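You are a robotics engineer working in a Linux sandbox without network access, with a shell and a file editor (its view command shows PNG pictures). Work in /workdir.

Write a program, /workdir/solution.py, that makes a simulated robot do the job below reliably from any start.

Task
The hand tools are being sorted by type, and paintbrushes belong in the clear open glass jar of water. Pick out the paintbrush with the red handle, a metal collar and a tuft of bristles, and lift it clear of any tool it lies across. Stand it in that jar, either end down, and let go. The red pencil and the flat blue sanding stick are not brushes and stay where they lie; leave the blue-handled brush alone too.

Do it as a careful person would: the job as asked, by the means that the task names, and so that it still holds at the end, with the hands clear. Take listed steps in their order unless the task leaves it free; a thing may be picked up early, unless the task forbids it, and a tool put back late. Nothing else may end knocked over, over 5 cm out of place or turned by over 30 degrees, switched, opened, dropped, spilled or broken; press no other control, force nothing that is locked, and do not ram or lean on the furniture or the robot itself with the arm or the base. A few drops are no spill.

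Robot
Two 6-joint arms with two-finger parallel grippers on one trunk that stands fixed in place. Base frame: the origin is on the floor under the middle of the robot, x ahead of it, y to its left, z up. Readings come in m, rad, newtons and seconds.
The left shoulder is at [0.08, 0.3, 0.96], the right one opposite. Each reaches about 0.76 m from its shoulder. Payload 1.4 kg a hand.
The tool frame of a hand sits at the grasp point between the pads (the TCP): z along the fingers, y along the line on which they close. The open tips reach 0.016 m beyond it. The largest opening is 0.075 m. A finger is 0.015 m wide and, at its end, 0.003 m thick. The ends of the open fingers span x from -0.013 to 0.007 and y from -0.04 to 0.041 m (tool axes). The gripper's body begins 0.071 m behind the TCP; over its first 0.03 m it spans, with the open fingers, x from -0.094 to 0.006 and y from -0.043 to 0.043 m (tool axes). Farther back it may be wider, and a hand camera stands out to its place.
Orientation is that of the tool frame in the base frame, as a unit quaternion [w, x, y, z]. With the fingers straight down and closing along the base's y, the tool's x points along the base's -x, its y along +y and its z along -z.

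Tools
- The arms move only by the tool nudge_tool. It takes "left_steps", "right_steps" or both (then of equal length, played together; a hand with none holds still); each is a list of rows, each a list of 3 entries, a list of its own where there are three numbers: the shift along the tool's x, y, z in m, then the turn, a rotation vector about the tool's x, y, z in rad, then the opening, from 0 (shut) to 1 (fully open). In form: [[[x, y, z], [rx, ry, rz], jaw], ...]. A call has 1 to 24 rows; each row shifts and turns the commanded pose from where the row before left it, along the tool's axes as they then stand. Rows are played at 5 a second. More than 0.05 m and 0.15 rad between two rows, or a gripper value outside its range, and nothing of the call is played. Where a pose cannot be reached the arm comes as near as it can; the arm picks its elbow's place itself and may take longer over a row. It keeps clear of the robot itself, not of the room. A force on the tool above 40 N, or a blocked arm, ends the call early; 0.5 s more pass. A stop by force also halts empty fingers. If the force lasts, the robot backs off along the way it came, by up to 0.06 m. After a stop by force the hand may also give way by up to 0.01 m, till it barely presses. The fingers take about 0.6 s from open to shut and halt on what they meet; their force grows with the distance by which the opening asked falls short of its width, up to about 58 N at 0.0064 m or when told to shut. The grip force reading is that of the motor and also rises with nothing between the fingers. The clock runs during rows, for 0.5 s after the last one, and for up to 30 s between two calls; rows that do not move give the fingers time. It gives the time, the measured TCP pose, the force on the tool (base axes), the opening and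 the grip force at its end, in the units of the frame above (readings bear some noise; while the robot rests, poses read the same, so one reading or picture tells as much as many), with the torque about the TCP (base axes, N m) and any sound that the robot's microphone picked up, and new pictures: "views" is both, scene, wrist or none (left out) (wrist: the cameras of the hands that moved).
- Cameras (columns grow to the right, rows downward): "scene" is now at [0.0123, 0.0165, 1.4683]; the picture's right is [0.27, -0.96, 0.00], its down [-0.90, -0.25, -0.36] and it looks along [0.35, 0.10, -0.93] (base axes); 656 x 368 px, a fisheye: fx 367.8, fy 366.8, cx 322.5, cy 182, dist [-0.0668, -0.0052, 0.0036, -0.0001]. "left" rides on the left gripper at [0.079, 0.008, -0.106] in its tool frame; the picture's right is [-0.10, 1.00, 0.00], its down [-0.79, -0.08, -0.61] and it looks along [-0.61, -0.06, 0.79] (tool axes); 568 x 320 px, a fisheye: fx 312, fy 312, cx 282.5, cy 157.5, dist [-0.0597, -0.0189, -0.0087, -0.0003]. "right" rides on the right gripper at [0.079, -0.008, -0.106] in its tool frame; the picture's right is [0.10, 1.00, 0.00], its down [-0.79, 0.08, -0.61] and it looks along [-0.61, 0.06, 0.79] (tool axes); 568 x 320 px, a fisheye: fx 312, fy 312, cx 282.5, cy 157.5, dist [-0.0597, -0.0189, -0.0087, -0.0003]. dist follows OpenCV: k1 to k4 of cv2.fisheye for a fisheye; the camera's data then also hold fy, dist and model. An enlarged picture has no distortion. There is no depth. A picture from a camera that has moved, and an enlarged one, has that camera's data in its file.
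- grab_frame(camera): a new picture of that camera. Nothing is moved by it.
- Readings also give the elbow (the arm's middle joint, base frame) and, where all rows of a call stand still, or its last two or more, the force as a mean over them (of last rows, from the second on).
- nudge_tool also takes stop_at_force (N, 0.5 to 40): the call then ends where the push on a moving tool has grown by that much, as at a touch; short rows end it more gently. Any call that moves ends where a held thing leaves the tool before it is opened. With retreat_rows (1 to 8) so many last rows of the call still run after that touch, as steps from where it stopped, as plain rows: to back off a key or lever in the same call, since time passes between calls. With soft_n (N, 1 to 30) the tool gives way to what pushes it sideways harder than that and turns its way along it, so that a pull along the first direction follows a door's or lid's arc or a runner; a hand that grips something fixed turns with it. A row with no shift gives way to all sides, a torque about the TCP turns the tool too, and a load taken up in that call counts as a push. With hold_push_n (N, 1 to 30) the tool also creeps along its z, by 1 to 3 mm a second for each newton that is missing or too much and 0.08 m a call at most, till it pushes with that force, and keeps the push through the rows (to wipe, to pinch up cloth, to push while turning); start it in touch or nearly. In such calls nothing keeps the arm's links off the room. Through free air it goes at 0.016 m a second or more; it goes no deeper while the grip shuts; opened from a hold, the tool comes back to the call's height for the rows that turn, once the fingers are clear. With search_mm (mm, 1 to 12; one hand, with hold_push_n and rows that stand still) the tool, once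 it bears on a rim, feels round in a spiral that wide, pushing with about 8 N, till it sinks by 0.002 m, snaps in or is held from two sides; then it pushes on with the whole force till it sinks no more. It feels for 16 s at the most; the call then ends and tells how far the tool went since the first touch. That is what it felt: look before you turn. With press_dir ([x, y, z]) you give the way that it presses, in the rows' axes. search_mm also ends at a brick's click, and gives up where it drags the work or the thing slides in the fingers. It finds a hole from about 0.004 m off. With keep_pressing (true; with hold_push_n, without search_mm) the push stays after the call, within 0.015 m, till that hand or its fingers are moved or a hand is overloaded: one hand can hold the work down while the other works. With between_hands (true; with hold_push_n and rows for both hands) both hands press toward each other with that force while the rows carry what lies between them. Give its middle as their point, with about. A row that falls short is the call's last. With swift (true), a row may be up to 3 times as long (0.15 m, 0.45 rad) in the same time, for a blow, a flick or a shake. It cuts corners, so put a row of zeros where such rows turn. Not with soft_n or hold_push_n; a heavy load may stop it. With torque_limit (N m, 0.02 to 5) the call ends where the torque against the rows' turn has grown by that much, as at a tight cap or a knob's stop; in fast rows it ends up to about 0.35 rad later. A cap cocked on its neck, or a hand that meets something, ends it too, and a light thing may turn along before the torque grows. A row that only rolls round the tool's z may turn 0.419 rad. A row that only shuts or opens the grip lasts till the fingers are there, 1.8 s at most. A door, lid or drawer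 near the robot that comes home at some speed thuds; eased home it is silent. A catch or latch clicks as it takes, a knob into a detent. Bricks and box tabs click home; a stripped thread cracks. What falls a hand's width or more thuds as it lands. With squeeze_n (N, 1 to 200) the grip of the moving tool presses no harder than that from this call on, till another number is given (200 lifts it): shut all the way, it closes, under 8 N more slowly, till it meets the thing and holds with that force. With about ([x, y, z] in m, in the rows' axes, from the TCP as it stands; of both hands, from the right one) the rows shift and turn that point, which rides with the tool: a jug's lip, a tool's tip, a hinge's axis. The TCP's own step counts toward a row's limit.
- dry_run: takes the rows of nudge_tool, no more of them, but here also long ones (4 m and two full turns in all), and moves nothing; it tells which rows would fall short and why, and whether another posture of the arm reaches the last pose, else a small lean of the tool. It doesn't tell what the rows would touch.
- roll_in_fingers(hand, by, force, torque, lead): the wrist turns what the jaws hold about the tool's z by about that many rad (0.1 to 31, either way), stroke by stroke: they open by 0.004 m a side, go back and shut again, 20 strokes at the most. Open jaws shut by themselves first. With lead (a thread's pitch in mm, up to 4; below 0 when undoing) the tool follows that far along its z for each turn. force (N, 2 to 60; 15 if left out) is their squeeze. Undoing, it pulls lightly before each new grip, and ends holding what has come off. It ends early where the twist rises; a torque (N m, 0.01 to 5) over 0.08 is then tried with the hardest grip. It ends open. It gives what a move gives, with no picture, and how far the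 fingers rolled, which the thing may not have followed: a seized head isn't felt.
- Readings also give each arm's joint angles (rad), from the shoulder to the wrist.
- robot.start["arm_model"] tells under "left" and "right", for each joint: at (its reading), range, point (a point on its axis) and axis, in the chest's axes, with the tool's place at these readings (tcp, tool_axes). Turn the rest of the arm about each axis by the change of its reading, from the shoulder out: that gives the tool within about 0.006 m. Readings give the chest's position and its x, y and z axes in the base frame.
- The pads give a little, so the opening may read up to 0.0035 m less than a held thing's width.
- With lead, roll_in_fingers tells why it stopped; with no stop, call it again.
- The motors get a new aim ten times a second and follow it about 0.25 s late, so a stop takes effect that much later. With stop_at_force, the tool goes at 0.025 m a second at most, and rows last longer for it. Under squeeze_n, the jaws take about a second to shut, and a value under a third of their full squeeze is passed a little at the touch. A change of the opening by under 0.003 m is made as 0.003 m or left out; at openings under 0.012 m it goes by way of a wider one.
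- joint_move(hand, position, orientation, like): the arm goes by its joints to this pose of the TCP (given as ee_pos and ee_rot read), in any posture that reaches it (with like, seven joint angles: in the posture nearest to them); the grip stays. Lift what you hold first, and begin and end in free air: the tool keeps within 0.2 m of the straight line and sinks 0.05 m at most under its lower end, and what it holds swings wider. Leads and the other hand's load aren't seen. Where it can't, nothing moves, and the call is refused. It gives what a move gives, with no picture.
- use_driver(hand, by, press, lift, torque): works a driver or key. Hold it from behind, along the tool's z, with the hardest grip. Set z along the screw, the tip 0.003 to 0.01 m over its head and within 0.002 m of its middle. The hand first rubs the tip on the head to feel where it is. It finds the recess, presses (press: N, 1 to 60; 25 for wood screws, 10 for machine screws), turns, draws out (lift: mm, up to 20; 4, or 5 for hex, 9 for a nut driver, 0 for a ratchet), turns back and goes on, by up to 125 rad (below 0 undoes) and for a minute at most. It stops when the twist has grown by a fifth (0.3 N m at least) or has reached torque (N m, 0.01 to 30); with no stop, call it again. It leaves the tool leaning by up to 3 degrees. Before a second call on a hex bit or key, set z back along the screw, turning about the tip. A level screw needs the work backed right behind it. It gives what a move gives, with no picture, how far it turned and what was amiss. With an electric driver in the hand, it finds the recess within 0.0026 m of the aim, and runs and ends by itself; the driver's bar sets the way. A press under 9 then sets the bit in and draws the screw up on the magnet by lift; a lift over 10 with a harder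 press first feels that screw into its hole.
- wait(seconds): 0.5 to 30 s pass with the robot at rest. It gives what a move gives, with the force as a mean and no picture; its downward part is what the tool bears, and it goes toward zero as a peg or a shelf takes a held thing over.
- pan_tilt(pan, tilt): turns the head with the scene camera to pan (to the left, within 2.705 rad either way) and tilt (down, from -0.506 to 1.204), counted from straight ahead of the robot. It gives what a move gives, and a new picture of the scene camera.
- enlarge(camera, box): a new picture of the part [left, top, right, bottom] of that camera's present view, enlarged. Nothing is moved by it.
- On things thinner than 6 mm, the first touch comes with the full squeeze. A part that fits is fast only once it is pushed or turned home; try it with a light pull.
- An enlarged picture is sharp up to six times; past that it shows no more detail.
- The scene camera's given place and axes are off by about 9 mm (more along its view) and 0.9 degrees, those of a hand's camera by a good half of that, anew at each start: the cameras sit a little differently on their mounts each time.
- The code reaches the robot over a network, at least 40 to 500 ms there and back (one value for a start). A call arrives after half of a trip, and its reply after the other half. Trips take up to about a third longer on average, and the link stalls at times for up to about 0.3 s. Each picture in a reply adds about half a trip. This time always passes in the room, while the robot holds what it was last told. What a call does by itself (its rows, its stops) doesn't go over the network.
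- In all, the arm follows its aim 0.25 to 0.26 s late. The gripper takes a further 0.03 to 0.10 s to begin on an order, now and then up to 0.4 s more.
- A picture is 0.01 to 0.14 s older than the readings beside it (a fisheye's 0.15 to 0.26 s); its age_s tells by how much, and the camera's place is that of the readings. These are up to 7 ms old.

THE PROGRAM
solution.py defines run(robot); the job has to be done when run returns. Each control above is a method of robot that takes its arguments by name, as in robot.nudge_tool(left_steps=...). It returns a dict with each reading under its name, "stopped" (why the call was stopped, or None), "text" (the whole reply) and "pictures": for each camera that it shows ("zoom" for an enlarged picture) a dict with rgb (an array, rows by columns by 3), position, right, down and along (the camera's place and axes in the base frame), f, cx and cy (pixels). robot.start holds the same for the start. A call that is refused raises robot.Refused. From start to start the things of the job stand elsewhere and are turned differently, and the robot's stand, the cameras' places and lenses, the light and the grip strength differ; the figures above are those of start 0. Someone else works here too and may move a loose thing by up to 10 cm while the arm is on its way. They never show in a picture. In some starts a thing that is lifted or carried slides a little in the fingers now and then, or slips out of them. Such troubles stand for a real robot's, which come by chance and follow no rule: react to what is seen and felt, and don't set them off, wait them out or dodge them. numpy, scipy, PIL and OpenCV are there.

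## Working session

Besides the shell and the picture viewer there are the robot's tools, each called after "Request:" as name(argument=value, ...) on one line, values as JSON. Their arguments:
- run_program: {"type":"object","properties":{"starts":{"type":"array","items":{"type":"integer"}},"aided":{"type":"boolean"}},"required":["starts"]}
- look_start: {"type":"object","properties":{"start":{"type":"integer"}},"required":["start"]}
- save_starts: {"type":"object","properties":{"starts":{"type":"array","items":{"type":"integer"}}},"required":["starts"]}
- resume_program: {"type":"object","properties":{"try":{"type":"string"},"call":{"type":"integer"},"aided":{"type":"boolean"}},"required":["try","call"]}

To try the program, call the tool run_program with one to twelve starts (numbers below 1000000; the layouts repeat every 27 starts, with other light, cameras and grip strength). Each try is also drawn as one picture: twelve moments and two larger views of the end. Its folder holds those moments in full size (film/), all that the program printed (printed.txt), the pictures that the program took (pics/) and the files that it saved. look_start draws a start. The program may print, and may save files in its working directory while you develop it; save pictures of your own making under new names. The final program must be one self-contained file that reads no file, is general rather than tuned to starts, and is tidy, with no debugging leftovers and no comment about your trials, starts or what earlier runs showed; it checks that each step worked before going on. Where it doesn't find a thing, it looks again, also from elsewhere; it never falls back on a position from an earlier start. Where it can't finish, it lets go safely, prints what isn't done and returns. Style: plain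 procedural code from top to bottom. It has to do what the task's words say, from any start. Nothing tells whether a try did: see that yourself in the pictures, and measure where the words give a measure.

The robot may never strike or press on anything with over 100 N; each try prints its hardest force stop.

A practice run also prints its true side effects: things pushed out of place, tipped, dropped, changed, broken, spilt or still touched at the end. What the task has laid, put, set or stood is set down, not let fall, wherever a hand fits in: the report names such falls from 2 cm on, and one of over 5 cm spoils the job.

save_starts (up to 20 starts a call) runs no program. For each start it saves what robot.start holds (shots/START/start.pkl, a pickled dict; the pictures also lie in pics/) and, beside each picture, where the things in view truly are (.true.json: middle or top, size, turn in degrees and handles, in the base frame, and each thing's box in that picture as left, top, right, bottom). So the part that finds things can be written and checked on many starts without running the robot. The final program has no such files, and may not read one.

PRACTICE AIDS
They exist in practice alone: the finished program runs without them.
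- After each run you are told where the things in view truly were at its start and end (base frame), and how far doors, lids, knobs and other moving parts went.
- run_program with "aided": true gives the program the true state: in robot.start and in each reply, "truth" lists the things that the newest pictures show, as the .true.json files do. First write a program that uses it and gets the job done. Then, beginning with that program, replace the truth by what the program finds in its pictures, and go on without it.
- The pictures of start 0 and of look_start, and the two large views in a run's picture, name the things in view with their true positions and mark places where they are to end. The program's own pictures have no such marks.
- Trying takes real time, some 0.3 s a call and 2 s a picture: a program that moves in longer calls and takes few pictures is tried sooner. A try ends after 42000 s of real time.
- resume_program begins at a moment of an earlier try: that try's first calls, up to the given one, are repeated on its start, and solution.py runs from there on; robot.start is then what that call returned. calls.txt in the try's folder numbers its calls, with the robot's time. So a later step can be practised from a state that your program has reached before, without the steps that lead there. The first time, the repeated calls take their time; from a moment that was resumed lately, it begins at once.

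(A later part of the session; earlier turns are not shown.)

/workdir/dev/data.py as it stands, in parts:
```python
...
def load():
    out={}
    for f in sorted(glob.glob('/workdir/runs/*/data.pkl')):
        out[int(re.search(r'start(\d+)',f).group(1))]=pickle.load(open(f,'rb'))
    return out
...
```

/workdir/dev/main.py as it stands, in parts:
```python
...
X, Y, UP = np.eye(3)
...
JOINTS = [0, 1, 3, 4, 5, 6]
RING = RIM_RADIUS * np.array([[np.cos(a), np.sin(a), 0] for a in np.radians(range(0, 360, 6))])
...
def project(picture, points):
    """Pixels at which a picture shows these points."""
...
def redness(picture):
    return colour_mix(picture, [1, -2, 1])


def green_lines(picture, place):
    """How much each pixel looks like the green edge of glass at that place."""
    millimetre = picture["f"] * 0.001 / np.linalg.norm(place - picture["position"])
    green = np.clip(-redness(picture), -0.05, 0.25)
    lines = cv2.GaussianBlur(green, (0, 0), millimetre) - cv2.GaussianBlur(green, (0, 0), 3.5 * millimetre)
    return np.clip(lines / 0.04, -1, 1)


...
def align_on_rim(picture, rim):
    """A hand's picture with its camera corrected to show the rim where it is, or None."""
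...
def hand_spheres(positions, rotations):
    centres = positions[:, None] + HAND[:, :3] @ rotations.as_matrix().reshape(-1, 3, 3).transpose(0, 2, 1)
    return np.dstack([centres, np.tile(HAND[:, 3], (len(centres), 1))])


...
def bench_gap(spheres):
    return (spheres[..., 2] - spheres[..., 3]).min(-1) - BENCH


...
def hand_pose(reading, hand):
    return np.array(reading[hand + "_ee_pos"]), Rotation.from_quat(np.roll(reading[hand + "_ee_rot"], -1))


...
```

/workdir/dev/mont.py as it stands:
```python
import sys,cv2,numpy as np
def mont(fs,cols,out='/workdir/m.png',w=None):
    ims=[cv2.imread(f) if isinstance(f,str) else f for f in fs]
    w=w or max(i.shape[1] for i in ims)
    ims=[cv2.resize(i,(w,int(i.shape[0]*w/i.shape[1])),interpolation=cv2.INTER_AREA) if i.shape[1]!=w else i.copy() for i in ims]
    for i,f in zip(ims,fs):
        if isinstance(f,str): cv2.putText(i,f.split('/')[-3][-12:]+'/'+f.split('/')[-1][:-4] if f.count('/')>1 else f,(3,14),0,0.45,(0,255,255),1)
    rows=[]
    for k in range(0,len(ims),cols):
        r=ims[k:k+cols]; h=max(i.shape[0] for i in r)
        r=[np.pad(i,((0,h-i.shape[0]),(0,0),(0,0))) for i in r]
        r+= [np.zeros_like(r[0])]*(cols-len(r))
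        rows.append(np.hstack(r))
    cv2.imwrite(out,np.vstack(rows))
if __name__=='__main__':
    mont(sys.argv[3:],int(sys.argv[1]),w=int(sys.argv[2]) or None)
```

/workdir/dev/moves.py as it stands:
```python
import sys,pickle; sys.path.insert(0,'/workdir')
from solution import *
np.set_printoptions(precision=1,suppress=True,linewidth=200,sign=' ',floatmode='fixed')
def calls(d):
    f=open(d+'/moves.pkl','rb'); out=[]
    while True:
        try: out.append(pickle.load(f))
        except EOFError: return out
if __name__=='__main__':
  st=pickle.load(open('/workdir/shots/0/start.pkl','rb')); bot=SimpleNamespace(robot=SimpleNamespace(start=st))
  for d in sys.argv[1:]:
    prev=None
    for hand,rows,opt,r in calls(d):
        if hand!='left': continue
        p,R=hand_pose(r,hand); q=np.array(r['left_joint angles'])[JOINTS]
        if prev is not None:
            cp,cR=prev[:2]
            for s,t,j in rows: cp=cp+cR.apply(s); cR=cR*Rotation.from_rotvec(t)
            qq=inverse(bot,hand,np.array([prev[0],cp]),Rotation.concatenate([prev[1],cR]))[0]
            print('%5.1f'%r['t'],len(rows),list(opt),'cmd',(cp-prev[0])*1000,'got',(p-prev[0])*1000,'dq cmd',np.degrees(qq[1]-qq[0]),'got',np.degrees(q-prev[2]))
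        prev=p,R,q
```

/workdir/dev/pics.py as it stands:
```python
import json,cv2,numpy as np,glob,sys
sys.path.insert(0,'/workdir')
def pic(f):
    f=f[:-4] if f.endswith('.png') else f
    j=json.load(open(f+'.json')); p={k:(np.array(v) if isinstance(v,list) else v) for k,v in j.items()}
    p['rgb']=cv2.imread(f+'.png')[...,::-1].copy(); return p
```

View /workdir/runs/014_start99/film.png

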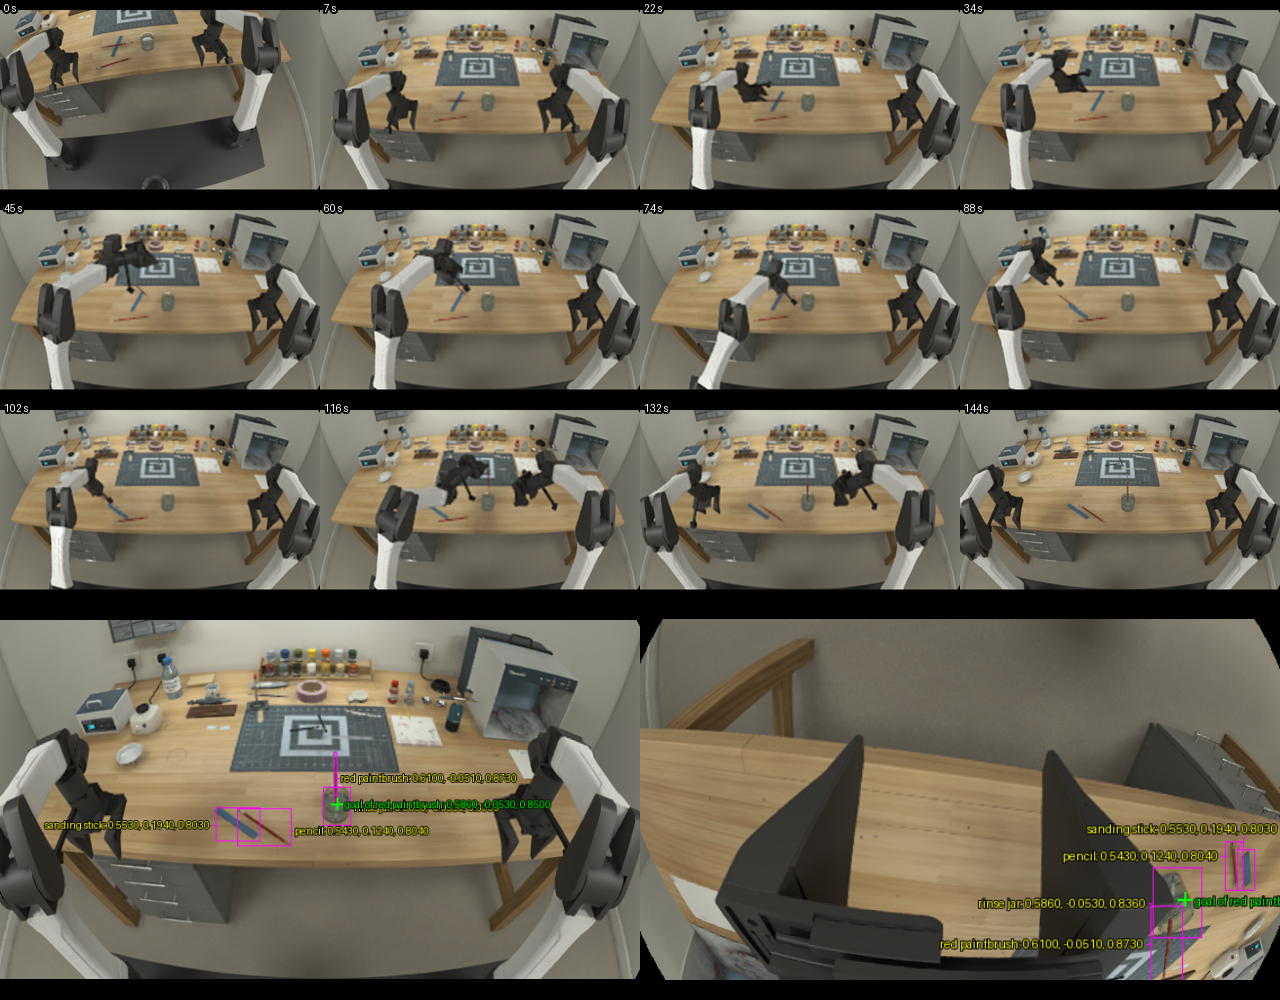

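```bash
cd /workdir/dev; cat > t6.py <<'E'
import sys; from moves import *
st=pickle.load(open('/workdir/shots/0/start.pkl','rb')); bot=SimpleNamespace(robot=SimpleNamespace(start=st))
d,t0,t1=sys.argv[1],float(sys.argv[2]),float(sys.argv[3])
np.set_printoptions(precision=3,suppress=True,linewidth=220,sign=' ',floatmode='fixed')
prev={}
for hand,rows,opt,r in calls(d):
    p,R=hand_pose(r,hand); q=np.array(r[hand+'_joint angles'])[JOINTS]
    if t0<=r['t']<=t1 and hand in prev:
        cp,cR=prev[hand]; low=9
        for s,t,j in rows:
            cp=cp+cR.apply(s); cR=cR*Rotation.from_rotvec(t); low=min(low,bench_gap(hand_spheres(cp[None],cR))[0])
        print('%5.1f'%r['t'],hand[0],len(rows),'H' if opt else ' ','cmd',cp,'got',p,'z',R.apply(UP).round(2),'low %.3f body %.3f'%(low,bench_gap(hand_spheres(p[None],R)[:,2:])[0]),'q',np.degrees(q).round().astype(int),np.round(r[hand+'_wrist_force']).astype(int),r[hand+'_grip_width'],'STOP' if r['stopped'] else '')
    prev[hand]=p,R
E
python3 t6.py ../runs/014_start99 50 92; python3 -c "
import pickle,numpy as np;st=pickle.load(open('/workdir/shots/0/start.pkl','rb'));print(np.degrees(st['arm_model']['left']['range']).round())"; ls ../runs/014_start99/film
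```

```text
 52.6 l 17   cmd [ 0.340  0.420  0.970] got [ 0.343  0.420  0.975] z [ 0.020 -0.010 -1.000] low 0.153 body 0.226 q [-21  16  87  76  89 -21] [ 0  0  0] 0.0751 
 60.3 l 19   cmd [ 0.637  0.081  0.950] got [ 0.632  0.084  0.954] z [ 0.630 -0.100 -0.770] low 0.134 body 0.183 q [ 19  50  47  43  96  63] [-11   4  -2] 0.0449 
 61.7 l 4   cmd [ 0.611  0.077  0.890] got [ 0.613  0.077  0.880] z [ 0.630 -0.100 -0.770] low 0.074 body 0.109 q [ 20  47  70  24  97  64] [13 -4  1] 0.0449 
 63.0 l 2   cmd [ 0.627  0.071  0.861] got [ 0.628  0.070  0.872] z [ 0.610 -0.090 -0.790] low 0.046 body 0.103 q [ 20  53  60  30  98  62] [-2  2  0] 0.0449 
 64.1 l 2   cmd [ 0.642  0.068  0.841] got [ 0.641  0.067  0.842] z [ 0.590 -0.080 -0.800] low 0.026 body 0.075 q [ 20  61  52  32  97  61] [-12   5   0] 0.0449 
 65.2 l 2   cmd [ 0.651  0.068  0.836] got [ 0.651  0.066  0.835] z [ 0.600 -0.080 -0.800] low 0.020 body 0.068 q [ 20  64  46  33  97  61] [-9  3  0] 0.0299 
 68.2 l 12 H cmd [ 0.651  0.066  0.835] got [ 0.672  0.062  0.825] z [ 0.610 -0.090 -0.780] low 0.019 body 0.056 q [ 20  73  32  37  97  61] [-8  3  3] 0.0299 
 69.8 l 5 H cmd [ 0.672  0.062  0.825] got [ 0.681  0.058  0.825] z [ 0.630 -0.100 -0.770] low 0.010 body 0.054 q [ 20  77  24  40  96  61] [ 7 -2  2] 0.0299 
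 71.4 l 3   cmd [ 0.681  0.058  0.825] got [ 0.679  0.059  0.819] z [ 0.620 -0.100 -0.780] low 0.009 body 0.050 q [ 20  78  25  39  97  61] [-2  1  3] 0.0129 
 72.7 l 6 H cmd [ 0.679  0.059  0.819] got [ 0.682  0.059  0.819] z [ 0.620 -0.100 -0.780] low 0.004 body 0.048 q [ 20  81  19  42  97  61] [ 2 -1  3] 0.0129 
 74.1 l 3   cmd [ 0.682  0.059  0.819] got [ 0.685  0.057  0.816] z [ 0.630 -0.110 -0.770] low 0.003 body 0.045 q [ 20  82  17  42  96  61] [-4  0  3] 0.0 
 75.5 l 3   cmd [ 0.685  0.057  0.816] got [ 0.690  0.051  0.824] z [ 0.650 -0.130 -0.750] low 0.000 body 0.051 q [ 20  82  15  41  96  61] [ 0 -1  3] 0.0299 
 76.3 l 10   cmd [ 0.653  0.066  0.950] got [ 0.690  0.051  0.824] z [ 0.650 -0.130 -0.750] low 0.019 body 0.051 q [ 20  82  15  41  96  61] [-1 -1  3] 0.0299 
 80.5 l 18   cmd [ 0.340  0.420  0.970] got [ 0.339  0.421  0.986] z [-0.080  0.060 -1.000] low 0.017 body 0.232 q [-18  19  82  82  95 -18] [ 4  2  2] 0.0751 
 81.3 l 1   cmd [ 0.340  0.420  0.970] got [ 0.339  0.421  0.970] z [-0.000  0.000 -1.000] low 0.154 body 0.220 q [-20  16  89  76  90 -21] [ 2  1  2] 0.0751 
 88.5 l 17   cmd [ 0.620  0.307  0.950] got [ 0.616  0.307  0.957] z [ 0.460  0.180 -0.870] low 0.134 body 0.202 q [ -1  49  44  60 100  53] [ 4  1  2] 0.0449 
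 89.7 l 3   cmd [ 0.615  0.288  0.901] got [ 0.617  0.288  0.894] z [ 0.450  0.190 -0.870] low 0.085 body 0.139 q [   1   48   59   46  102   55] [ 13   0   2] 0.0449 
 90.8 l 2   cmd [ 0.619  0.289  0.867] got [ 0.620  0.288  0.876] z [ 0.420  0.210 -0.880] low 0.052 body 0.124 q [   1   52   55   48  103   53] [-4  0  0] 0.0449 
 92.0 l 2   cmd [ 0.627  0.293  0.845] got [ 0.625  0.292  0.845] z [ 0.410  0.210 -0.890] low 0.029 body 0.093 q [   1   56   55   45  103   52] [-10   1  -1] 0.0449 
[[-148.  173.]
 [ -88.  118.]
 [   0.    0.]
 [   2.  175.]
 [ -88.   88.]
 [   2.  178.]
 [-118.  118.]]
00_0s.png
01_7s.png
02_22s.png
03_34s.png
04_45s.png
05_60s.png
06_74s.png
07_88s.png
08_102s.png
09_116s.png
10_132s.png
11_144s.png
```

```bash
cd /workdir; grep -v "bar \|  stand \|tips\|  move" runs/014_start95/log.txt | cut -c1-240 | sed -n 10,120p
```

```text
  track [[0.57, 0.1832, 0.8144], [0.566, 0.0839, 0.8144]] (True, False) ((6.0), (13.0), 0.0) [-0.0054 -0.0017  0.    ]
  between [0.003  0.0079 0.0117]
  shut 0.003 [0.5783 0.1565 0.8252] [-0.0006  0.      0.008 ]
  rim [ 0.626 -0.193  0.87 ] 0.5
  watch right [60. 20.] room 0.46 view 0.073 crossing 0.70 apart 0.165
  rim [ 0.626 -0.192  0.87 ] 0.51
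  align 0.56 [-2.61  1.33  0.35  1.48 -0.95]
  measured: end moved [ 0.0415 -0.0083 -0.0396] turned 8.2 error [0.0568 0.004  0.    ] middle-rim [0.0421 0.0303 0.1131] [-0.041 -0.412 -0.91 ] [array([0.039, 0.028, 0.113])]
FAKE drop 0.0
  rim [ 0.626 -0.193  0.87 ] 0.51
grip {'hand': 'right', 'tuft_down': True, 'flip': 1, 'pitch': (-0.17453292519943295), 'length': 0.115, 'sure': True, 'cost': (2.0623867392719033)} 1.9175735691921303
  track [[0.6064, 0.0554, 0.807], [0.6137, -0.0824, 0.807]] (True, False) ((6.25), (11.0), 0.13) [-0.0189  0.0328  0.    ]
  track [[0.6045, 0.0516, 0.807], [0.611, -0.0729, 0.807]] (True, False) ((7.0), (11.0), 0.0) [-0.0019 -0.0038  0.    ]
  track [[0.6036, 0.047, 0.807], [0.6092, -0.0803, 0.807]] (True, False) ((6.0), (11.0), 0.0) [-0.0009 -0.0045  0.    ]
  touch [ 0.6006 -0.0107  0.8273] [ 0.011   0.0056 -0.0128] [-11.8, -6.6, 4.1]
  touch [ 0.601  -0.0104  0.8272] [ 0.0004  0.0003 -0.0001] [-9.9, -5.5, 5.6]
  track [[0.6014, 0.0292, 0.8162], [0.6065, -0.0848, 0.8162]] (True, False) ((6.0), (11.0), 0.0) [-0.0022 -0.0178  0.    ]
  between [0.021  0.0033 0.0072]
  shut 0.0 [ 0.6155 -0.0043  0.8209] [0.0241 0.     0.008 ]
  rim [ 0.626 -0.193  0.87 ] 0.5
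grip {'hand': 'right', 'tuft_down': False, 'flip': -1, 'pitch': (-0.17453292519943295), 'length': 0.12, 'sure': True, 'cost': (2.290965686309983)} 2.1107788563897563
  track [[0.6612, 0.0527, 0.807], [0.613, -0.0784, 0.807]] (True, False) ((6.0), (11.0), 0.13) [-0.0221  0.0252  0.    ]
  rim [ 0.626 -0.193  0.87 ] 0.51
grip {'hand': 'right', 'tuft_down': False, 'flip': -1, 'pitch': (-0.17453292519943295), 'length': 0.12, 'sure': True, 'cost': (2.4410953019000696)} 2.110908471979843
  track [[0.6643, 0.0567, 0.807], [0.6149, -0.0771, 0.807]] (True, False) ((5.0), (11.0), 0.13) [-0.0203  0.0265  0.    ]
  track [[0.6543, 0.0404, 0.807], [0.608, -0.0845, 0.807]] (True, True) ((5.0), (11.0), 0.21) [-0.0006  0.0093  0.    ]
  track [[0.664, 0.0499, 0.807], [0.6137, -0.0835, 0.807]] (True, True) ((5.0), (11.0), 0.22) [0.0056 0.001  0.    ]
  rim [ 0.624 -0.206  0.87 ] 0.54
grip {'hand': 'right', 'tuft_down': True, 'flip': 1, 'pitch': (-0.4363323129985824), 'length': 0.13, 'sure': True, 'cost': (2.395354137271813)} 2.2208212120723796
  track [[0.6618, 0.0576, 0.807], [0.6129, -0.0786, 0.807]] (True, False) ((6.0), (11.0), 0.0) [-0.0133  0.0364  0.    ]
  track [[0.6581, 0.0514, 0.807], [0.6193, -0.0536, 0.807]] (True, False) ((6.0), (11.0), 0.0) [-0.0037 -0.0062  0.    ]
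  track [[0.6605, 0.0488, 0.807], [0.6165, -0.0681, 0.807]] (True, False) ((6.0), (11.0), 0.0) [ 0.0024 -0.0026  0.    ]
  touch [0.6363 0.0071 0.8308] [ 0.012   0.0057 -0.0046] [-13.7, -7.3, 4.3]
  touch [0.6388 0.0085 0.8306] [ 0.0025  0.0014 -0.0002] [-14.0, -7.3, 6.1]
  track [[0.6459, 0.0225, 0.8196], [0.6125, -0.0687, 0.8196]] (True, False) ((5.0), (9.0), 0.0) [-0.0145 -0.0264  0.    ]
  between [ 0.0299  0.0052 -0.0033]
  shut 0.0 [0.6462 0.0132 0.8259] [0.0329 0.     0.008 ]
  rim [ 0.624 -0.206  0.87 ] 0.52
grip {'hand': 'right', 'tuft_down': False, 'flip': -1, 'pitch': (-0.4363323129985824), 'length': 0.12, 'sure': True, 'cost': (0.7136072030318013)} 0.6381401282312342
  track [[0.6826, 0.0462, 0.807], [0.6072, -0.0731, 0.807]] (True, False) ((5.0), (11.0), 0.03) [-0.0165  0.0244  0.    ]
  track [[0.6827, 0.0535, 0.807], [0.6052, -0.0693, 0.807]] (True, False) ((5.0), (11.0), 0.0) [0.0043 0.0138 0.    ]
  track [[0.6809, 0.0486, 0.807], [0.6025, -0.0738, 0.807]] (True, False) ((6.0), (10.25), 0.03) [0.0047 0.0072 0.    ]
  touch [ 0.5941 -0.0766  0.8255] [ 0.0088  0.0043 -0.0122] [-9.9, -5.3, 4.0]
  touch [ 0.5945 -0.0768  0.8251] [ 0.0004 -0.0002 -0.0004] [-10.4, -4.8, 6.2]
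  track [[0.6665, 0.0295, 0.8141], [0.5942, -0.0837, 0.8141]] (True, False) ((5.0), (9.0), 0.09) [-0.0036 -0.0026  0.    ]
  between [-0.0037 -0.0005  0.0142]
  shut 0.0048 [ 0.6027 -0.0713  0.8233] [0.0037 0.     0.008 ]
  rim [ 0.624 -0.206  0.87 ] 0.56
  watch left [310.  20.] room 0.25 view 0.033 crossing 0.56 apart 0.074
  rim [ 0.624 -0.206  0.87 ] 0.56
  align 0.57 [-2.77  7.04  0.3  -2.48  0.71]
  rim [ 0.624 -0.206  0.87 ] 0.54
  watch left [310.  20.] room 0.25 view 0.033 crossing 0.56 apart 0.074
  rim [ 0.624 -0.206  0.87 ] 0.54
  align 0.54 [-2.63  6.84 -0.07 -2.46  1.07]
  measured: end moved [-0.0453 -0.0222 -0.044 ] turned 8.1 error [-0.0541  0.0075  0.    ] middle-rim [-0.0792 -0.0009  0.09  ] [ 0.342 -0.298 -0.891] [array([-0.001, -0.002,  0.117])]
  rim [ 0.678 -0.214  0.87 ] 0.53
  rim [ 0.624 -0.206  0.87 ] 0.55
grip {'hand': 'right', 'tuft_down': True, 'flip': 1, 'pitch': (0.08726646259971647), 'length': 0.13, 'sure': True, 'cost': (0.13275972336021982)} 0.1676663084001064
  track [[0.5051, -0.4396, 0.807], [0.5066, -0.3436, 0.807]] (True, False) ((6.0), (11.0), 0.0) [-0.0187  0.0123  0.    ]
  track [[0.5023, -0.4364, 0.807], [0.5036, -0.3293, 0.807]] (True, False) ((6.25), (12.0), 0.0) [-0.0028  0.0032  0.    ]
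  track [[0.5014, -0.4374, 0.807], [0.5026, -0.3233, 0.807]] (True, False) ((6.0), (11.0), 0.0) [-0.0009 -0.001   0.    ]
  touch [ 0.5036 -0.394   0.8222] [ 0.008   0.0019 -0.0204] [-2.3, -1.4, 4.2]
  touch [ 0.5035 -0.3941  0.8219] [-0.0001 -0.0001 -0.0003] [-0.5, -0.1, 6.1]
  track [[0.4988, -0.4328, 0.8109], [0.4999, -0.3215, 0.8109]] (True, False) ((5.0), (11.0), 0.0) [-0.0026  0.0046  0.    ]
  between [ 0.0044 -0.006   0.0106]
  shut 0.0045 [ 0.4978 -0.3933  0.8205] [0.0037 0.     0.008 ]
  rim [ 0.624 -0.206  0.87 ] 0.53
  watch left [310.  20.] room 0.25 view 0.046 crossing 0.31 apart 0.099
  rim [ 0.624 -0.206  0.87 ] 0.54
  align 0.58 [-2.43  6.84  0.05 -2.4   0.92]
  rim [ 0.624 -0.206  0.87 ] 0.54
  watch left [310.  20.] room 0.25 view 0.046 crossing 0.31 apart 0.099
  rim [ 0.624 -0.206  0.87 ] 0.52
  align 0.56 [-2.77  7.2   0.48 -2.45  0.84]
  rim [ 0.624 -0.206  0.87 ] 0.54
  watch left [310.  20.] room 0.25 view 0.046 crossing 0.31 apart 0.099
  rim [ 0.624 -0.206  0.87 ] 0.54
  align 0.55 [-2.38  6.97 -0.05 -2.42  0.82]
  touch [ 0.5052 -0.1012  0.8267] [ 0.0045  0.0038 -0.0324] [0.3, 0.0, 2.0]
  touch [ 0.5063 -0.1005  0.8204] [ 0.0011  0.0007 -0.0063] [-0.2, -1.2, 2.8]
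  touch [ 0.5069 -0.1004  0.8201] [ 0.0006  0.0001 -0.0003] [0.7, -1.7, 5.6]
  rim [ 0.624 -0.206  0.87 ] 0.53
grip {'hand': 'right', 'tuft_down': True, 'flip': 1, 'pitch': (0.08726646259971647), 'length': 0.13, 'sure': True, 'cost': (0.4246441336698618)} 0.4595507187097484
  track [[0.5125, -0.141, 0.807], [0.5127, -0.0514, 0.807]] (True, False) ((6.0), (12.0), 0.0) [-0.0175  0.0186  0.    ]
  track [[0.5091, -0.1406, 0.807], [0.5094, -0.0321, 0.807]] (True, False) ((6.0), (11.25), 0.0) [-0.0034  0.0004  0.    ]
  track [[0.5084, -0.1402, 0.807], [0.5083, -0.0275, 0.807]] (True, False) ((7.0), (11.0), 0.0) [-0.0007  0.0004  0.    ]
  touch [ 0.5047 -0.0964  0.822 ] [ 0.0027  0.0015 -0.0226] [-1.4, -1.4, 4.3]
  touch [ 0.5047 -0.0962  0.8219] [ 0.      0.0002 -0.0001] [-1.7, -2.1, 4.9]
  track [[0.5066, -0.137, 0.8109], [0.5068, -0.0229, 0.8109]] (True, False) ((5.0), (11.0), 0.0) [-0.0018  0.0032  0.    ]
  between [0.0021 0.0005 0.0114]
  shut 0.0045 [ 0.5069 -0.0939  0.8207] [-0.0001  0.      0.008 ]
  rim [ 0.624 -0.206  0.87 ] 0.54
  watch left [310.  20.] room 0.25 view 0.045 crossing 0.31 apart 0.099
  rim [ 0.624 -0.206  0.87 ] 0.54
  align 0.58 [-2.78  7.06  0.11 -2.45  0.97]
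  rim [ 0.624 -0.206  0.87 ] 0.53
  watch left [310.  20.] room 0.25 view 0.045 crossing 0.31 apart 0.099
  rim [ 0.624 -0.206  0.87 ] 0.54
  align 0.57 [-2.59  6.79 -0.13 -2.42  0.69]
  touch [ 0.5028 -0.1002  0.8264] [ 0.0002  0.0034 -0.037 ] [0.4, -0.7, 1.4]
  touch [ 0.5032 -0.0978  0.8199] [ 0.0004  0.0024 -0.0065] [0.5, -1.0, 3.4]
  touch [ 0.5033 -0.0978  0.8196] [ 0.0001  0.     -0.0003] [0.6, -1.2, 4.9]
  rim [ 0.624 -0.206  0.87 ] 0.52
```

```bash
cd /workdir/dev; python3 - <<'E'
from moves import *
for hand,rows,opt,r in calls('../runs/014_start99'):
    if 76<r['t']<77: print(r['text'][:600])
E
grep -n "no bar\|watch\|  stand \|measured" ../runs/014_start95/log.txt | awk -F: '$1>0' | grep -B1 -A1 "watch left" | cut -c1-200 | head -24; grep -n "" ../runs/014_start95/calls.txt | sed -n 125,160p | cut -c1-150; ls ../runs/014_start95/pics | sed -n 100,140p | grep png
```

```text
t: 76.3
left_ee_pos: [0.6899, 0.0511, 0.8243]
left_ee_rot: [0.298, -0.348, 0.868, -0.192]
left_wrist_force: [-1.1, -0.6, 2.8]
left_wrist_torque: [-0.03, 0.06, -0.04]
left_grip_width: 0.0299
left_grasp_force: 0.0
left_joint angles: [0.344, 1.438, 0.0, 0.267, 0.717, 1.672, 1.066]
left_elbow: [0.325, 0.205, 0.9949]
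left hand out of reach, approached as far as the arm can: row 1 (row 1: the arm is stretched; short by 0.01 m and 0.0 rad)
right_ee_pos: [0.3401, -0.4192, 0.9722]
right_ee_rot: [0.002, 0.003, 1.0, -0.002]
right_wrist_force: [-1.1, 0.6, -1.1]
right_wrist_torque: [-0.04, -0.02, -0.03]
ri
116:  stand right [-0.94  0.34  0.  ] [ 0.3   0.82 -0.48] room 0.51 view 0.019 broadside 0.30 gap 0.019
117:  watch left [310.  20.] room 0.25 view 0.033 crossing 0.56 apart 0.074
120:  no bar from beside
122:  stand right [-0.94  0.34  0.  ] [ 0.3   0.82 -0.48] room 0.51 view 0.019 broadside 0.30 gap 0.019
123:  watch left [310.  20.] room 0.25 view 0.033 crossing 0.56 apart 0.074
126:  measured: end moved [-0.0453 -0.0222 -0.044 ] turned 8.1 error [-0.0541  0.0075  0.    ] middle-rim [-0.0792 -0.0009  0.09  ] [ 0.342 -0.298 -0.891] [array([-0.001, -0.002,  0.117])]
--
148:  stand right [ 0.5  -0.87  0.  ] [ 0.95  0.08 -0.3 ] room 0.98 view 0.024 broadside 0.92 gap 0.043
149:  watch left [310.  20.] room 0.25 view 0.046 crossing 0.31 apart 0.099
152:  no bar from beside
154:  stand right [ 0.5  -0.87  0.  ] [ 0.95  0.08 -0.3 ] room 0.98 view 0.024 broadside 0.92 gap 0.043
155:  watch left [310.  20.] room 0.25 view 0.046 crossing 0.31 apart 0.099
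158:  no bar from beside
160:  stand right [ 0.5  -0.87  0.  ] [ 0.95  0.08 -0.3 ] room 0.98 view 0.024 broadside 0.92 gap 0.043
161:  watch left [310.  20.] room 0.25 view 0.046 crossing 0.31 apart 0.099
164:  no bar from beside
--
195:  stand right [ 0.5  -0.87  0.  ] [ 0.94  0.09 -0.32] room 1.00 view 0.022 broadside 0.92 gap 0.040
196:  watch left [310.  20.] room 0.25 view 0.045 crossing 0.31 apart 0.099
199:  no bar from beside
201:  stand right [ 0.5  -0.87  0.  ] [ 0.94  0.09 -0.32] room 1.00 view 0.022 broadside 0.92 gap 0.040
202:  watch left [310.  20.] room 0.25 view 0.045 crossing 0.31 apart 0.099
205:  no bar from beside
125:125 171.8 s enlarge
126:126 172.8 s nudge_tool
127:127 172.9 s enlarge
128:128 173.9 s nudge_tool
129:129 174.7 s nudge_tool
130:130 174.8 s enlarge
131:131 176.1 s nudge_tool
132:132 179.1 s nudge_tool
133:133 180.6 s nudge_tool
134:134 180.7 s enlarge
135:135 182.2 s nudge_tool
136:136 183.9 s nudge_tool
137:137 185.5 s nudge_tool
138:138 188.1 s nudge_tool
139:139 188.2 s enlarge
140:140 188.3 s enlarge
141:141 193.9 s nudge_tool
142:142 195.1 s nudge_tool
143:143 200.4 s nudge_tool
144:144 200.5 s enlarge
145:145 200.6 s enlarge
146:146 206.3 s nudge_tool
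147:147 209.7 s nudge_tool
148:148 209.7 s enlarge
149:149 209.8 s enlarge
150:150 213.5 s nudge_tool
151:151 218.6 s nudge_tool
152:152 218.7 s enlarge
153:153 218.8 s enlarge
154:154 219.2 s grab_frame
155:155 224.4 s nudge_tool
156:156 227.8 s nudge_tool
157:157 227.9 s enlarge
158:158 228.0 s enlarge
159:159 229.4 s nudge_tool
160:160 229.5 s enlarge
131_zoom.png
139_zoom.png
140_zoom.png
141_zoom.png
142_zoom.png
143_zoom.png
147_zoom.png
149_zoom.png
152_zoom.png
157_zoom.png
162_zoom.png
163_zoom.png
168_zoom.png
169_zoom.png
173_zoom.png
174_zoom.png
178_zoom.png
179_zoom.png
180_left.png
183_zoom.png
184_zoom.png
```

```bash
cd /workdir/runs/014_start95; ls pics/*.png | wc -l; python3 - <<'E'
import json,glob,os
for f in sorted(glob.glob('pics/*.json')):
    if 'true' in f: continue
    j=json.load(open(f)); n=int(os.path.basename(f)[:3])
    if 155<n<260: print(os.path.basename(f),[round(x,2) for x in j['position']],round(j['f']))
E
```

```text
127
157_zoom.json [0.52, -0.17, 0.89] 422
162_zoom.json [0.04, -0.0, 1.49] 1120
163_zoom.json [0.04, -0.0, 1.49] 1990
168_zoom.json [0.04, -0.0, 1.49] 1897
169_zoom.json [0.44, 0.01, 0.98] 519
173_zoom.json [0.04, -0.0, 1.49] 1120
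174_zoom.json [0.04, -0.0, 1.49] 1990
178_zoom.json [0.04, -0.0, 1.49] 1914
179_zoom.json [0.44, 0.01, 0.98] 533
180_left.json [0.44, 0.01, 0.98] 312
183_zoom.json [0.04, -0.0, 1.49] 1100
184_zoom.json [0.04, -0.0, 1.49] 1987
186_zoom.json [0.04, -0.0, 1.49] 794
192_zoom.json [0.04, -0.0, 1.49] 1120
193_zoom.json [0.04, -0.0, 1.49] 1990
194_zoom.json [0.04, -0.0, 1.49] 1979
195_zoom.json [0.04, -0.0, 1.49] 1118
196_zoom.json [0.04, -0.0, 1.49] 1775
197_zoom.json [0.04, -0.0, 1.49] 1120
198_zoom.json [0.04, -0.0, 1.49] 1626
202_zoom.json [0.49, -0.35, 1.03] 422
204_zoom.json [0.48, -0.34, 0.98] 422
206_zoom.json [0.47, -0.33, 0.96] 422
210_zoom.json [0.48, -0.32, 0.93] 422
216_zoom.json [0.04, -0.0, 1.49] 1120
217_zoom.json [0.04, -0.0, 1.49] 1990
220_zoom.json [0.04, -0.0, 1.49] 1870
221_zoom.json [0.44, 0.01, 0.98] 596
225_zoom.json [0.04, -0.0, 1.49] 1120
226_zoom.json [0.04, -0.0, 1.49] 1990
229_zoom.json [0.04, -0.0, 1.49] 1890
230_zoom.json [0.44, 0.01, 0.98] 587
234_zoom.json [0.04, -0.0, 1.49] 1120
235_zoom.json [0.04, -0.0, 1.49] 1990
238_zoom.json [0.04, -0.0, 1.49] 1875
239_zoom.json [0.43, 0.01, 0.98] 603
243_zoom.json [0.04, -0.0, 1.49] 814
256_zoom.json [0.04, -0.0, 1.49] 1120
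257_zoom.json [0.04, -0.0, 1.49] 1992
258_zoom.json [0.04, -0.0, 1.49] 1979
259_zoom.json [0.04, -0.0, 1.49] 1118
```

```bash
cd /workdir/runs/014_start95/pics; python3 /workdir/dev/mont.py 3 440 168_zoom.png 169_zoom.png 180_left.png 220_zoom.png 221_zoom.png 179_zoom.png
```

```text
(no output)
```

View /workdir/m.png

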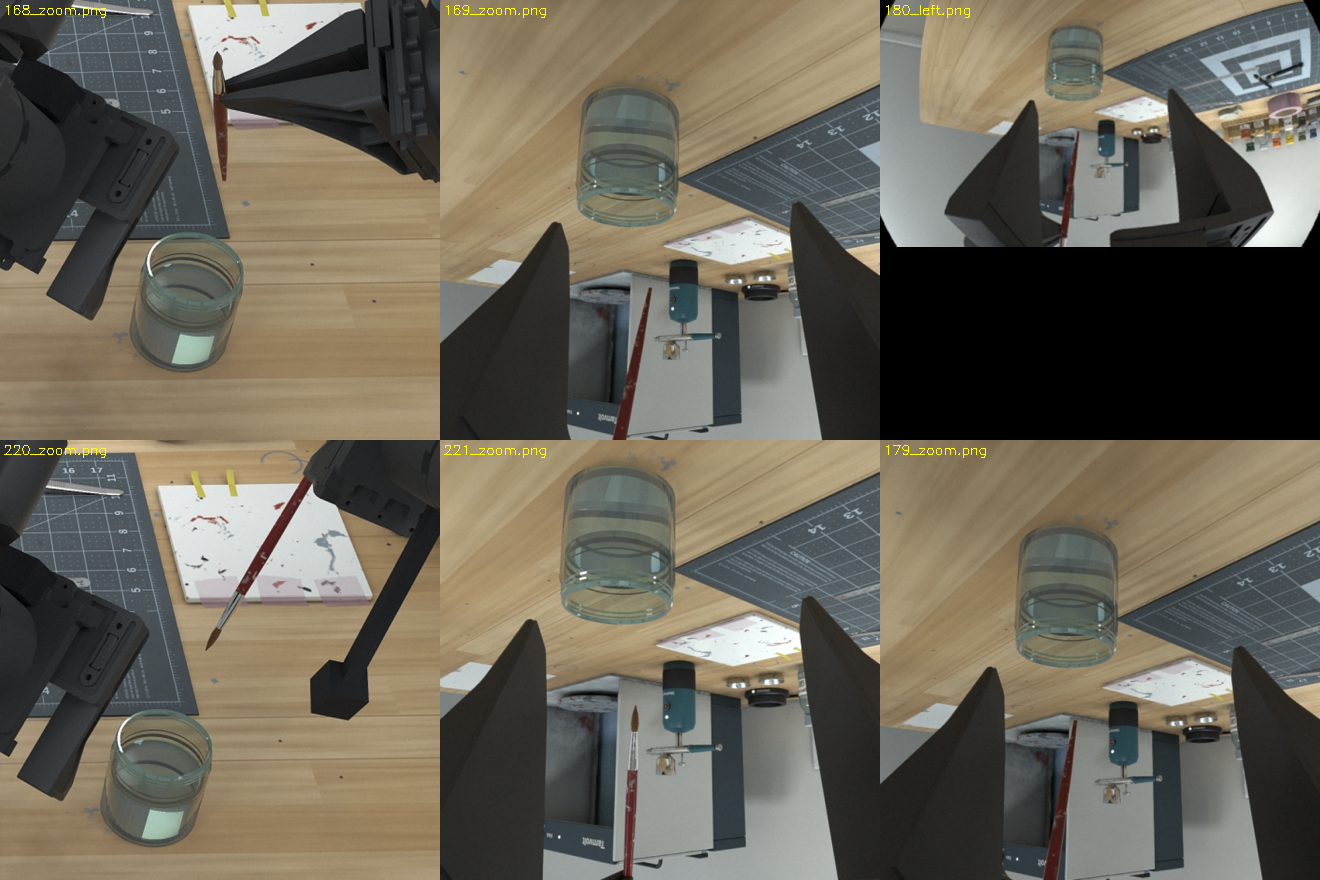

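```bash
cd /workdir/dev; cat > t7.py <<'E'
from pics import *; from solution import *; import solution as S
S.log=print
out=[]
for f,rim in (('../runs/014_start95/pics/169_zoom',[0.624,-0.206,0.87]),('../runs/014_start95/pics/221_zoom',[0.624,-0.206,0.87])):
    p=pic(f); rim=np.array(rim); a=align_on_rim(p,rim)
    im=p['rgb'].copy()
    for q in project(p,rim+RING): cv2.circle(im,tuple(q.astype(int).tolist()),1,(0,0,255),-1)
    for q in project(a,rim+RING): cv2.circle(im,tuple(q.astype(int).tolist()),1,(255,0,0),-1)
    g=green_lines(p,rim); r=-redness(p)
    out.append(np.hstack([im,np.dstack([(g*127+128).astype(np.uint8)]*3),np.dstack([(r*500+100).clip(0,255).astype(np.uint8)]*3)]))
cv2.imwrite('/workdir/m.png',cv2.resize(np.vstack(out)[...,::-1],None,fx=1,fy=1)); print(out[0].shape)
E
python3 t7.py
```

```text
  align 0.57 [-2.92  7.04  0.07 -2.42  0.8 ]
  align 0.57 [-2.6   6.9   0.03 -2.45  0.88]
(568, 1704, 3)
```

View /workdir/m.png

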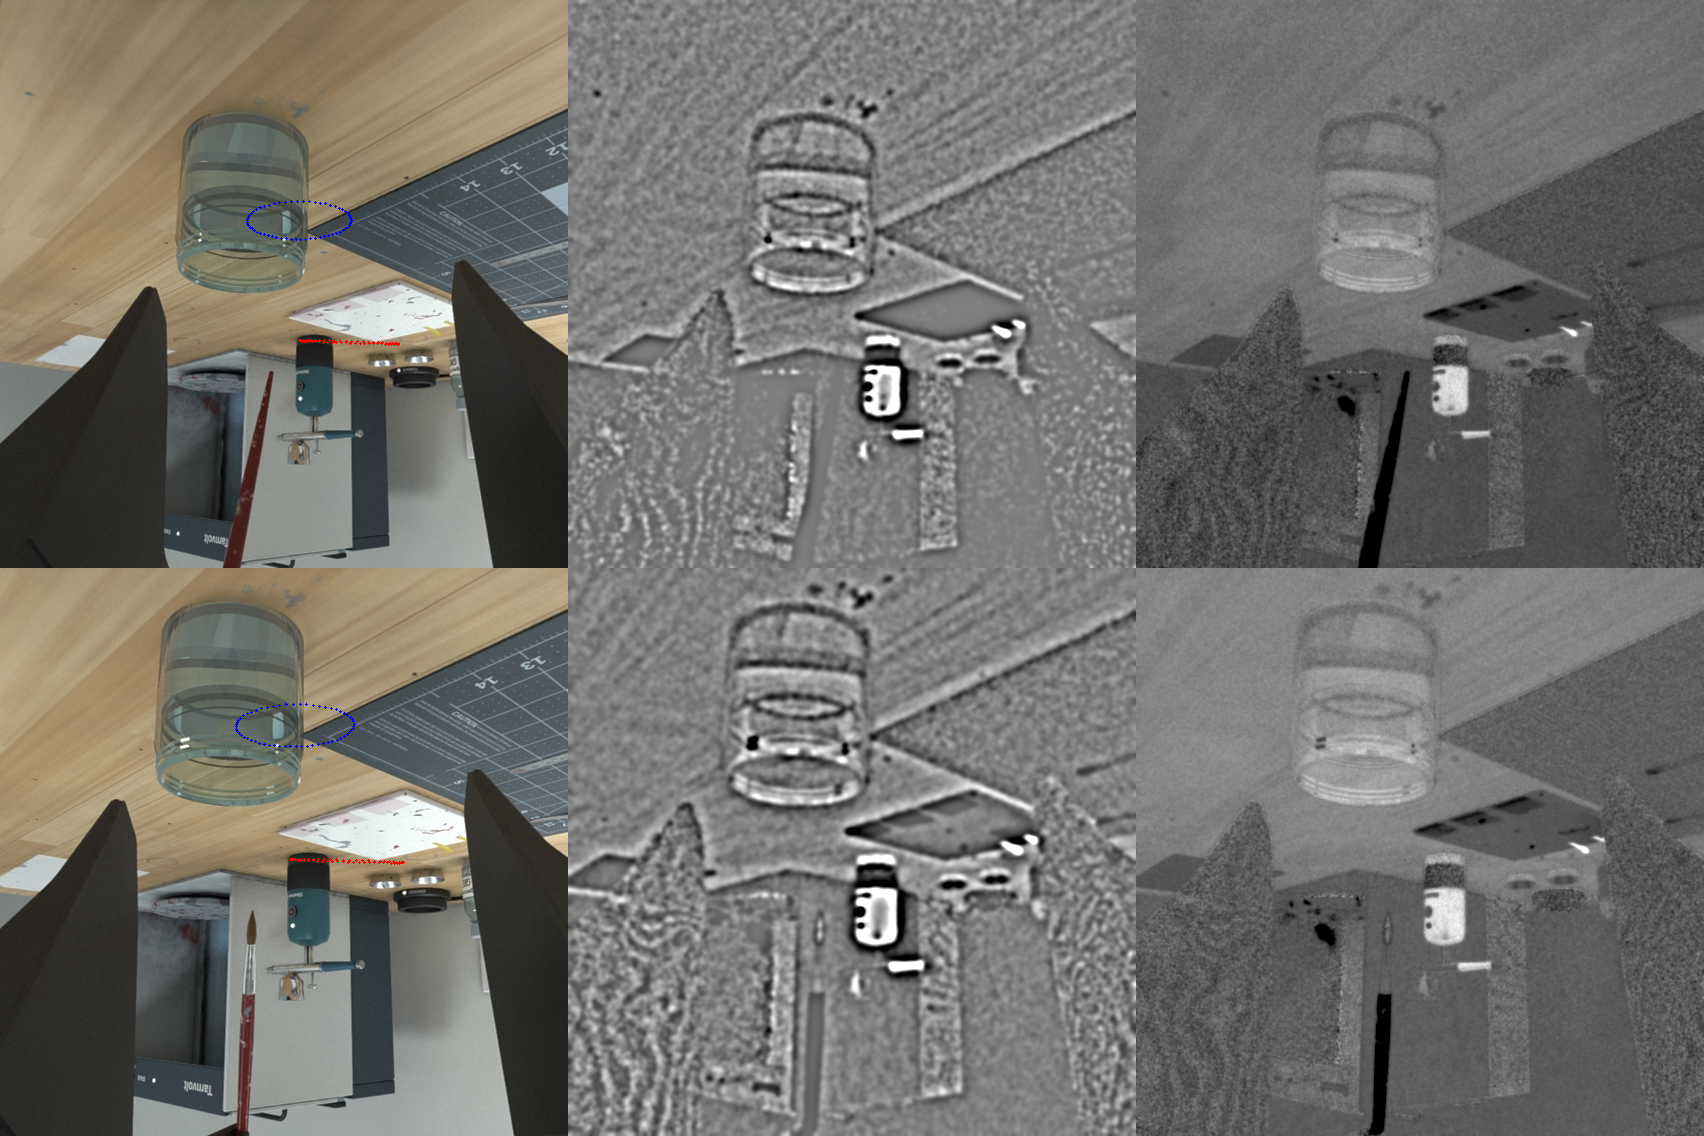

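```bash
cd /workdir/dev; python3 t6.py ../runs/014_start95 60 140 | cut -c1-230; ls ../runs/014_start95/film
```

```text
 60.5 l 23   cmd [ 0.340  0.420  0.970] got [ 0.339  0.420  0.979] z [ 0.020 -0.000 -1.000] low 0.153 body 0.229 q [-21  15  88  76  89 -21] [ 0 -1 -1] 0.075 
 63.1 r 10   cmd [ 0.339 -0.421  0.970] got [ 0.346 -0.422  0.964] z [ 0.000  0.010 -1.000] low 0.147 body 0.214 q [-21  18  88  75  89 -22] [ 8 -3  2] 0.075 
 72.0 r 24   cmd [ 0.591 -0.055  0.950] got [ 0.588 -0.058  0.957] z [ 0.450  0.210 -0.870] low 0.134 body 0.193 q [ 29  52  41  58  92 -68] [ 2  0  1] 0.045 
 73.2 r 3   cmd [ 0.583 -0.060  0.901] got [ 0.582 -0.061  0.887] z [ 0.430  0.200 -0.880] low 0.085 body 0.125 q [ 29  50  59  43  92 -69] [ 8  5  1] 0.045 
 74.5 r 3   cmd [ 0.579 -0.017  0.866] got [ 0.582 -0.017  0.880] z [ 0.470  0.220 -0.860] low 0.050 body 0.115 q [ 34  55  53  41  95 -64] [-9 -7 -1] 0.045 
 75.5 r 2   cmd [ 0.588 -0.016  0.844] got [ 0.585 -0.016  0.845] z [ 0.450  0.200 -0.870] low 0.029 body 0.083 q [ 34  60  52  40  95 -63] [-5 -4  0] 0.045 
 76.9 r 1   cmd [ 0.590 -0.019  0.838] got [ 0.590 -0.016  0.840] z [ 0.460  0.200 -0.870] low 0.023 body 0.077 q [ 33  60  51  39  95 -63] [-6 -4  1] 0.03 
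 79.9 r 12 H cmd [ 0.590 -0.016  0.840] got [ 0.601 -0.011  0.827] z [ 0.450  0.200 -0.870] low 0.024 body 0.064 q [ 33  66  43  42  95 -63] [-12  -7   4] 0.03 
 81.4 r 5 H cmd [ 0.601 -0.011  0.827] got [ 0.601 -0.010  0.827] z [ 0.450  0.190 -0.870] low 0.012 body 0.064 q [ 33  67  42  43  95 -63] [-10  -6   6] 0.0303 
 82.9 r 3   cmd [ 0.601 -0.010  0.827] got [ 0.609 -0.007  0.828] z [ 0.480  0.210 -0.850] low 0.011 body 0.063 q [ 33  67  42  40  95 -64] [-3 -1  4] 0.0132 
 84.6 r 6 H cmd [ 0.609 -0.007  0.828] got [ 0.613 -0.005  0.824] z [ 0.490  0.210 -0.850] low 0.012 body 0.058 q [ 33  69  40  40  95 -64] [-9 -5  5] 0.0132 
 86.0 r 3   cmd [ 0.613 -0.005  0.824] got [ 0.616 -0.004  0.821] z [ 0.490  0.200 -0.850] low 0.008 body 0.055 q [ 33  70  38  40  96 -64] [ 5  4  4] 0.0 
 88.2 r 3   cmd [ 0.616 -0.004  0.821] got [ 0.624 -0.002  0.831] z [ 0.530  0.210 -0.820] low 0.005 body 0.061 q [ 33  70  38  38  97 -64] [ 2  1  1] 0.03 
 90.8 r 10   cmd [ 0.588 -0.020  0.950] got [ 0.585 -0.026  0.911] z [ 0.450  0.180 -0.880] low 0.025 body 0.148 q [ 33  58  40  54  95 -64] [ 8  4 -1] 0.03 
 96.1 r 24   cmd [ 0.370 -0.410  0.967] got [ 0.371 -0.411  0.969] z [ 0.040 -0.010 -1.000] low 0.097 body 0.221 q [-17  19  84  74  90 -24] [ 6 -2  2] 0.0744 
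 97.1 r 2   cmd [ 0.341 -0.422  0.972] got [ 0.341 -0.420  0.972] z [ 0.010  0.010 -1.000] low 0.155 body 0.222 q [-21  16  88  76  89 -21] [ 7 -2  2] 0.0744 
103.8 r 14   cmd [ 0.596 -0.107  0.950] got [ 0.597 -0.108  0.957] z [ 0.560  0.010 -0.830] low 0.134 body 0.188 q [ 27  50  46  53 104 -51] [ 7  4  2] 0.0453 
105.3 r 4   cmd [ 0.579 -0.094  0.897] got [ 0.578 -0.098  0.885] z [ 0.530 -0.010 -0.850] low 0.082 body 0.119 q [ 29  49  64  39 105 -50] [-2 -3 -1] 0.0453 
106.8 r 3   cmd [ 0.578 -0.098  0.885] got [ 0.578 -0.098  0.885] z [ 0.530 -0.010 -0.850] low 0.069 body 0.119 q [ 29  49  64  39 105 -50] [ 5  3  0] 0.0303 
108.8 r 7   cmd [ 0.540 -0.112  0.950] got [ 0.541 -0.110  0.954] z [ 0.540 -0.000 -0.840] low 0.080 body 0.187 q [ 30  36  69  46 106 -50] [ 7  4  1] 0.0303 
111.7 r 12   cmd [ 0.340 -0.420  0.970] got [ 0.341 -0.421  0.969] z [ 0.010 -0.010 -1.000] low 0.136 body 0.219 q [-20  16  89  75  90 -21] [ 6 -2  2] 0.075 
118.5 r 14   cmd [ 0.596 -0.107  0.950] got [ 0.596 -0.107  0.960] z [ 0.560  0.010 -0.830] low 0.134 body 0.192 q [ 27  50  45  54 104 -51] [ 5  2  0] 0.045 
119.8 r 4   cmd [ 0.579 -0.094  0.897] got [ 0.580 -0.096  0.884] z [ 0.530 -0.000 -0.850] low 0.082 body 0.117 q [ 29  49  63  39 105 -50] [ 11   7   0] 0.045 
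120.9 r 2   cmd [ 0.583 -0.085  0.868] got [ 0.584 -0.083  0.882] z [ 0.460  0.030 -0.890] low 0.052 body 0.122 q [ 29  57  48  50 101 -46] [-12  -7  -3] 0.045 
122.1 r 2   cmd [ 0.593 -0.075  0.846] got [ 0.592 -0.076  0.847] z [ 0.440  0.030 -0.900] low 0.030 body 0.089 q [ 29  64  41  51 101 -45] [-1 -1  0] 0.045 
123.2 r 2   cmd [ 0.602 -0.074  0.839] got [ 0.600 -0.072  0.839] z [ 0.430  0.030 -0.900] low 0.024 body 0.080 q [ 29  70  32  55 101 -45] [-13  -7  -1] 0.03 
126.0 r 12 H cmd [ 0.600 -0.072  0.839] got [ 0.605 -0.072  0.817] z [ 0.420  0.010 -0.910] low 0.023 body 0.059 q [ 29  76  24  58 101 -45] [ 9  6  0] 0.03 STOP
127.2 r 3   cmd [ 0.605 -0.072  0.817] got [ 0.610 -0.069  0.828] z [ 0.440  0.030 -0.900] low 0.001 body 0.069 q [ 29  75  23  57 101 -45] [ 8  5  2] 0.03 
128.9 r 10   cmd [ 0.573 -0.085  0.950] got [ 0.591 -0.080  0.825] z [ 0.370 -0.020 -0.930] low 0.022 body 0.070 q [ 29  74  24  62 101 -45] [-6 -3 -2] 0.03 STOP
132.5 r 15   cmd [ 0.340 -0.420  0.970] got [ 0.343 -0.419  0.964] z [ 0.020  0.000 -1.000] low 0.022 body 0.214 q [-20  16  90  73  89 -21] [ 7 -2  1] 0.0747 
00_0s.png
01_21s.png
02_41s.png
03_72s.png
04_104s.png
05_133s.png
06_157s.png
07_206s.png
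08_261s.png
09_336s.png
10_379s.png
11_448s.png
```

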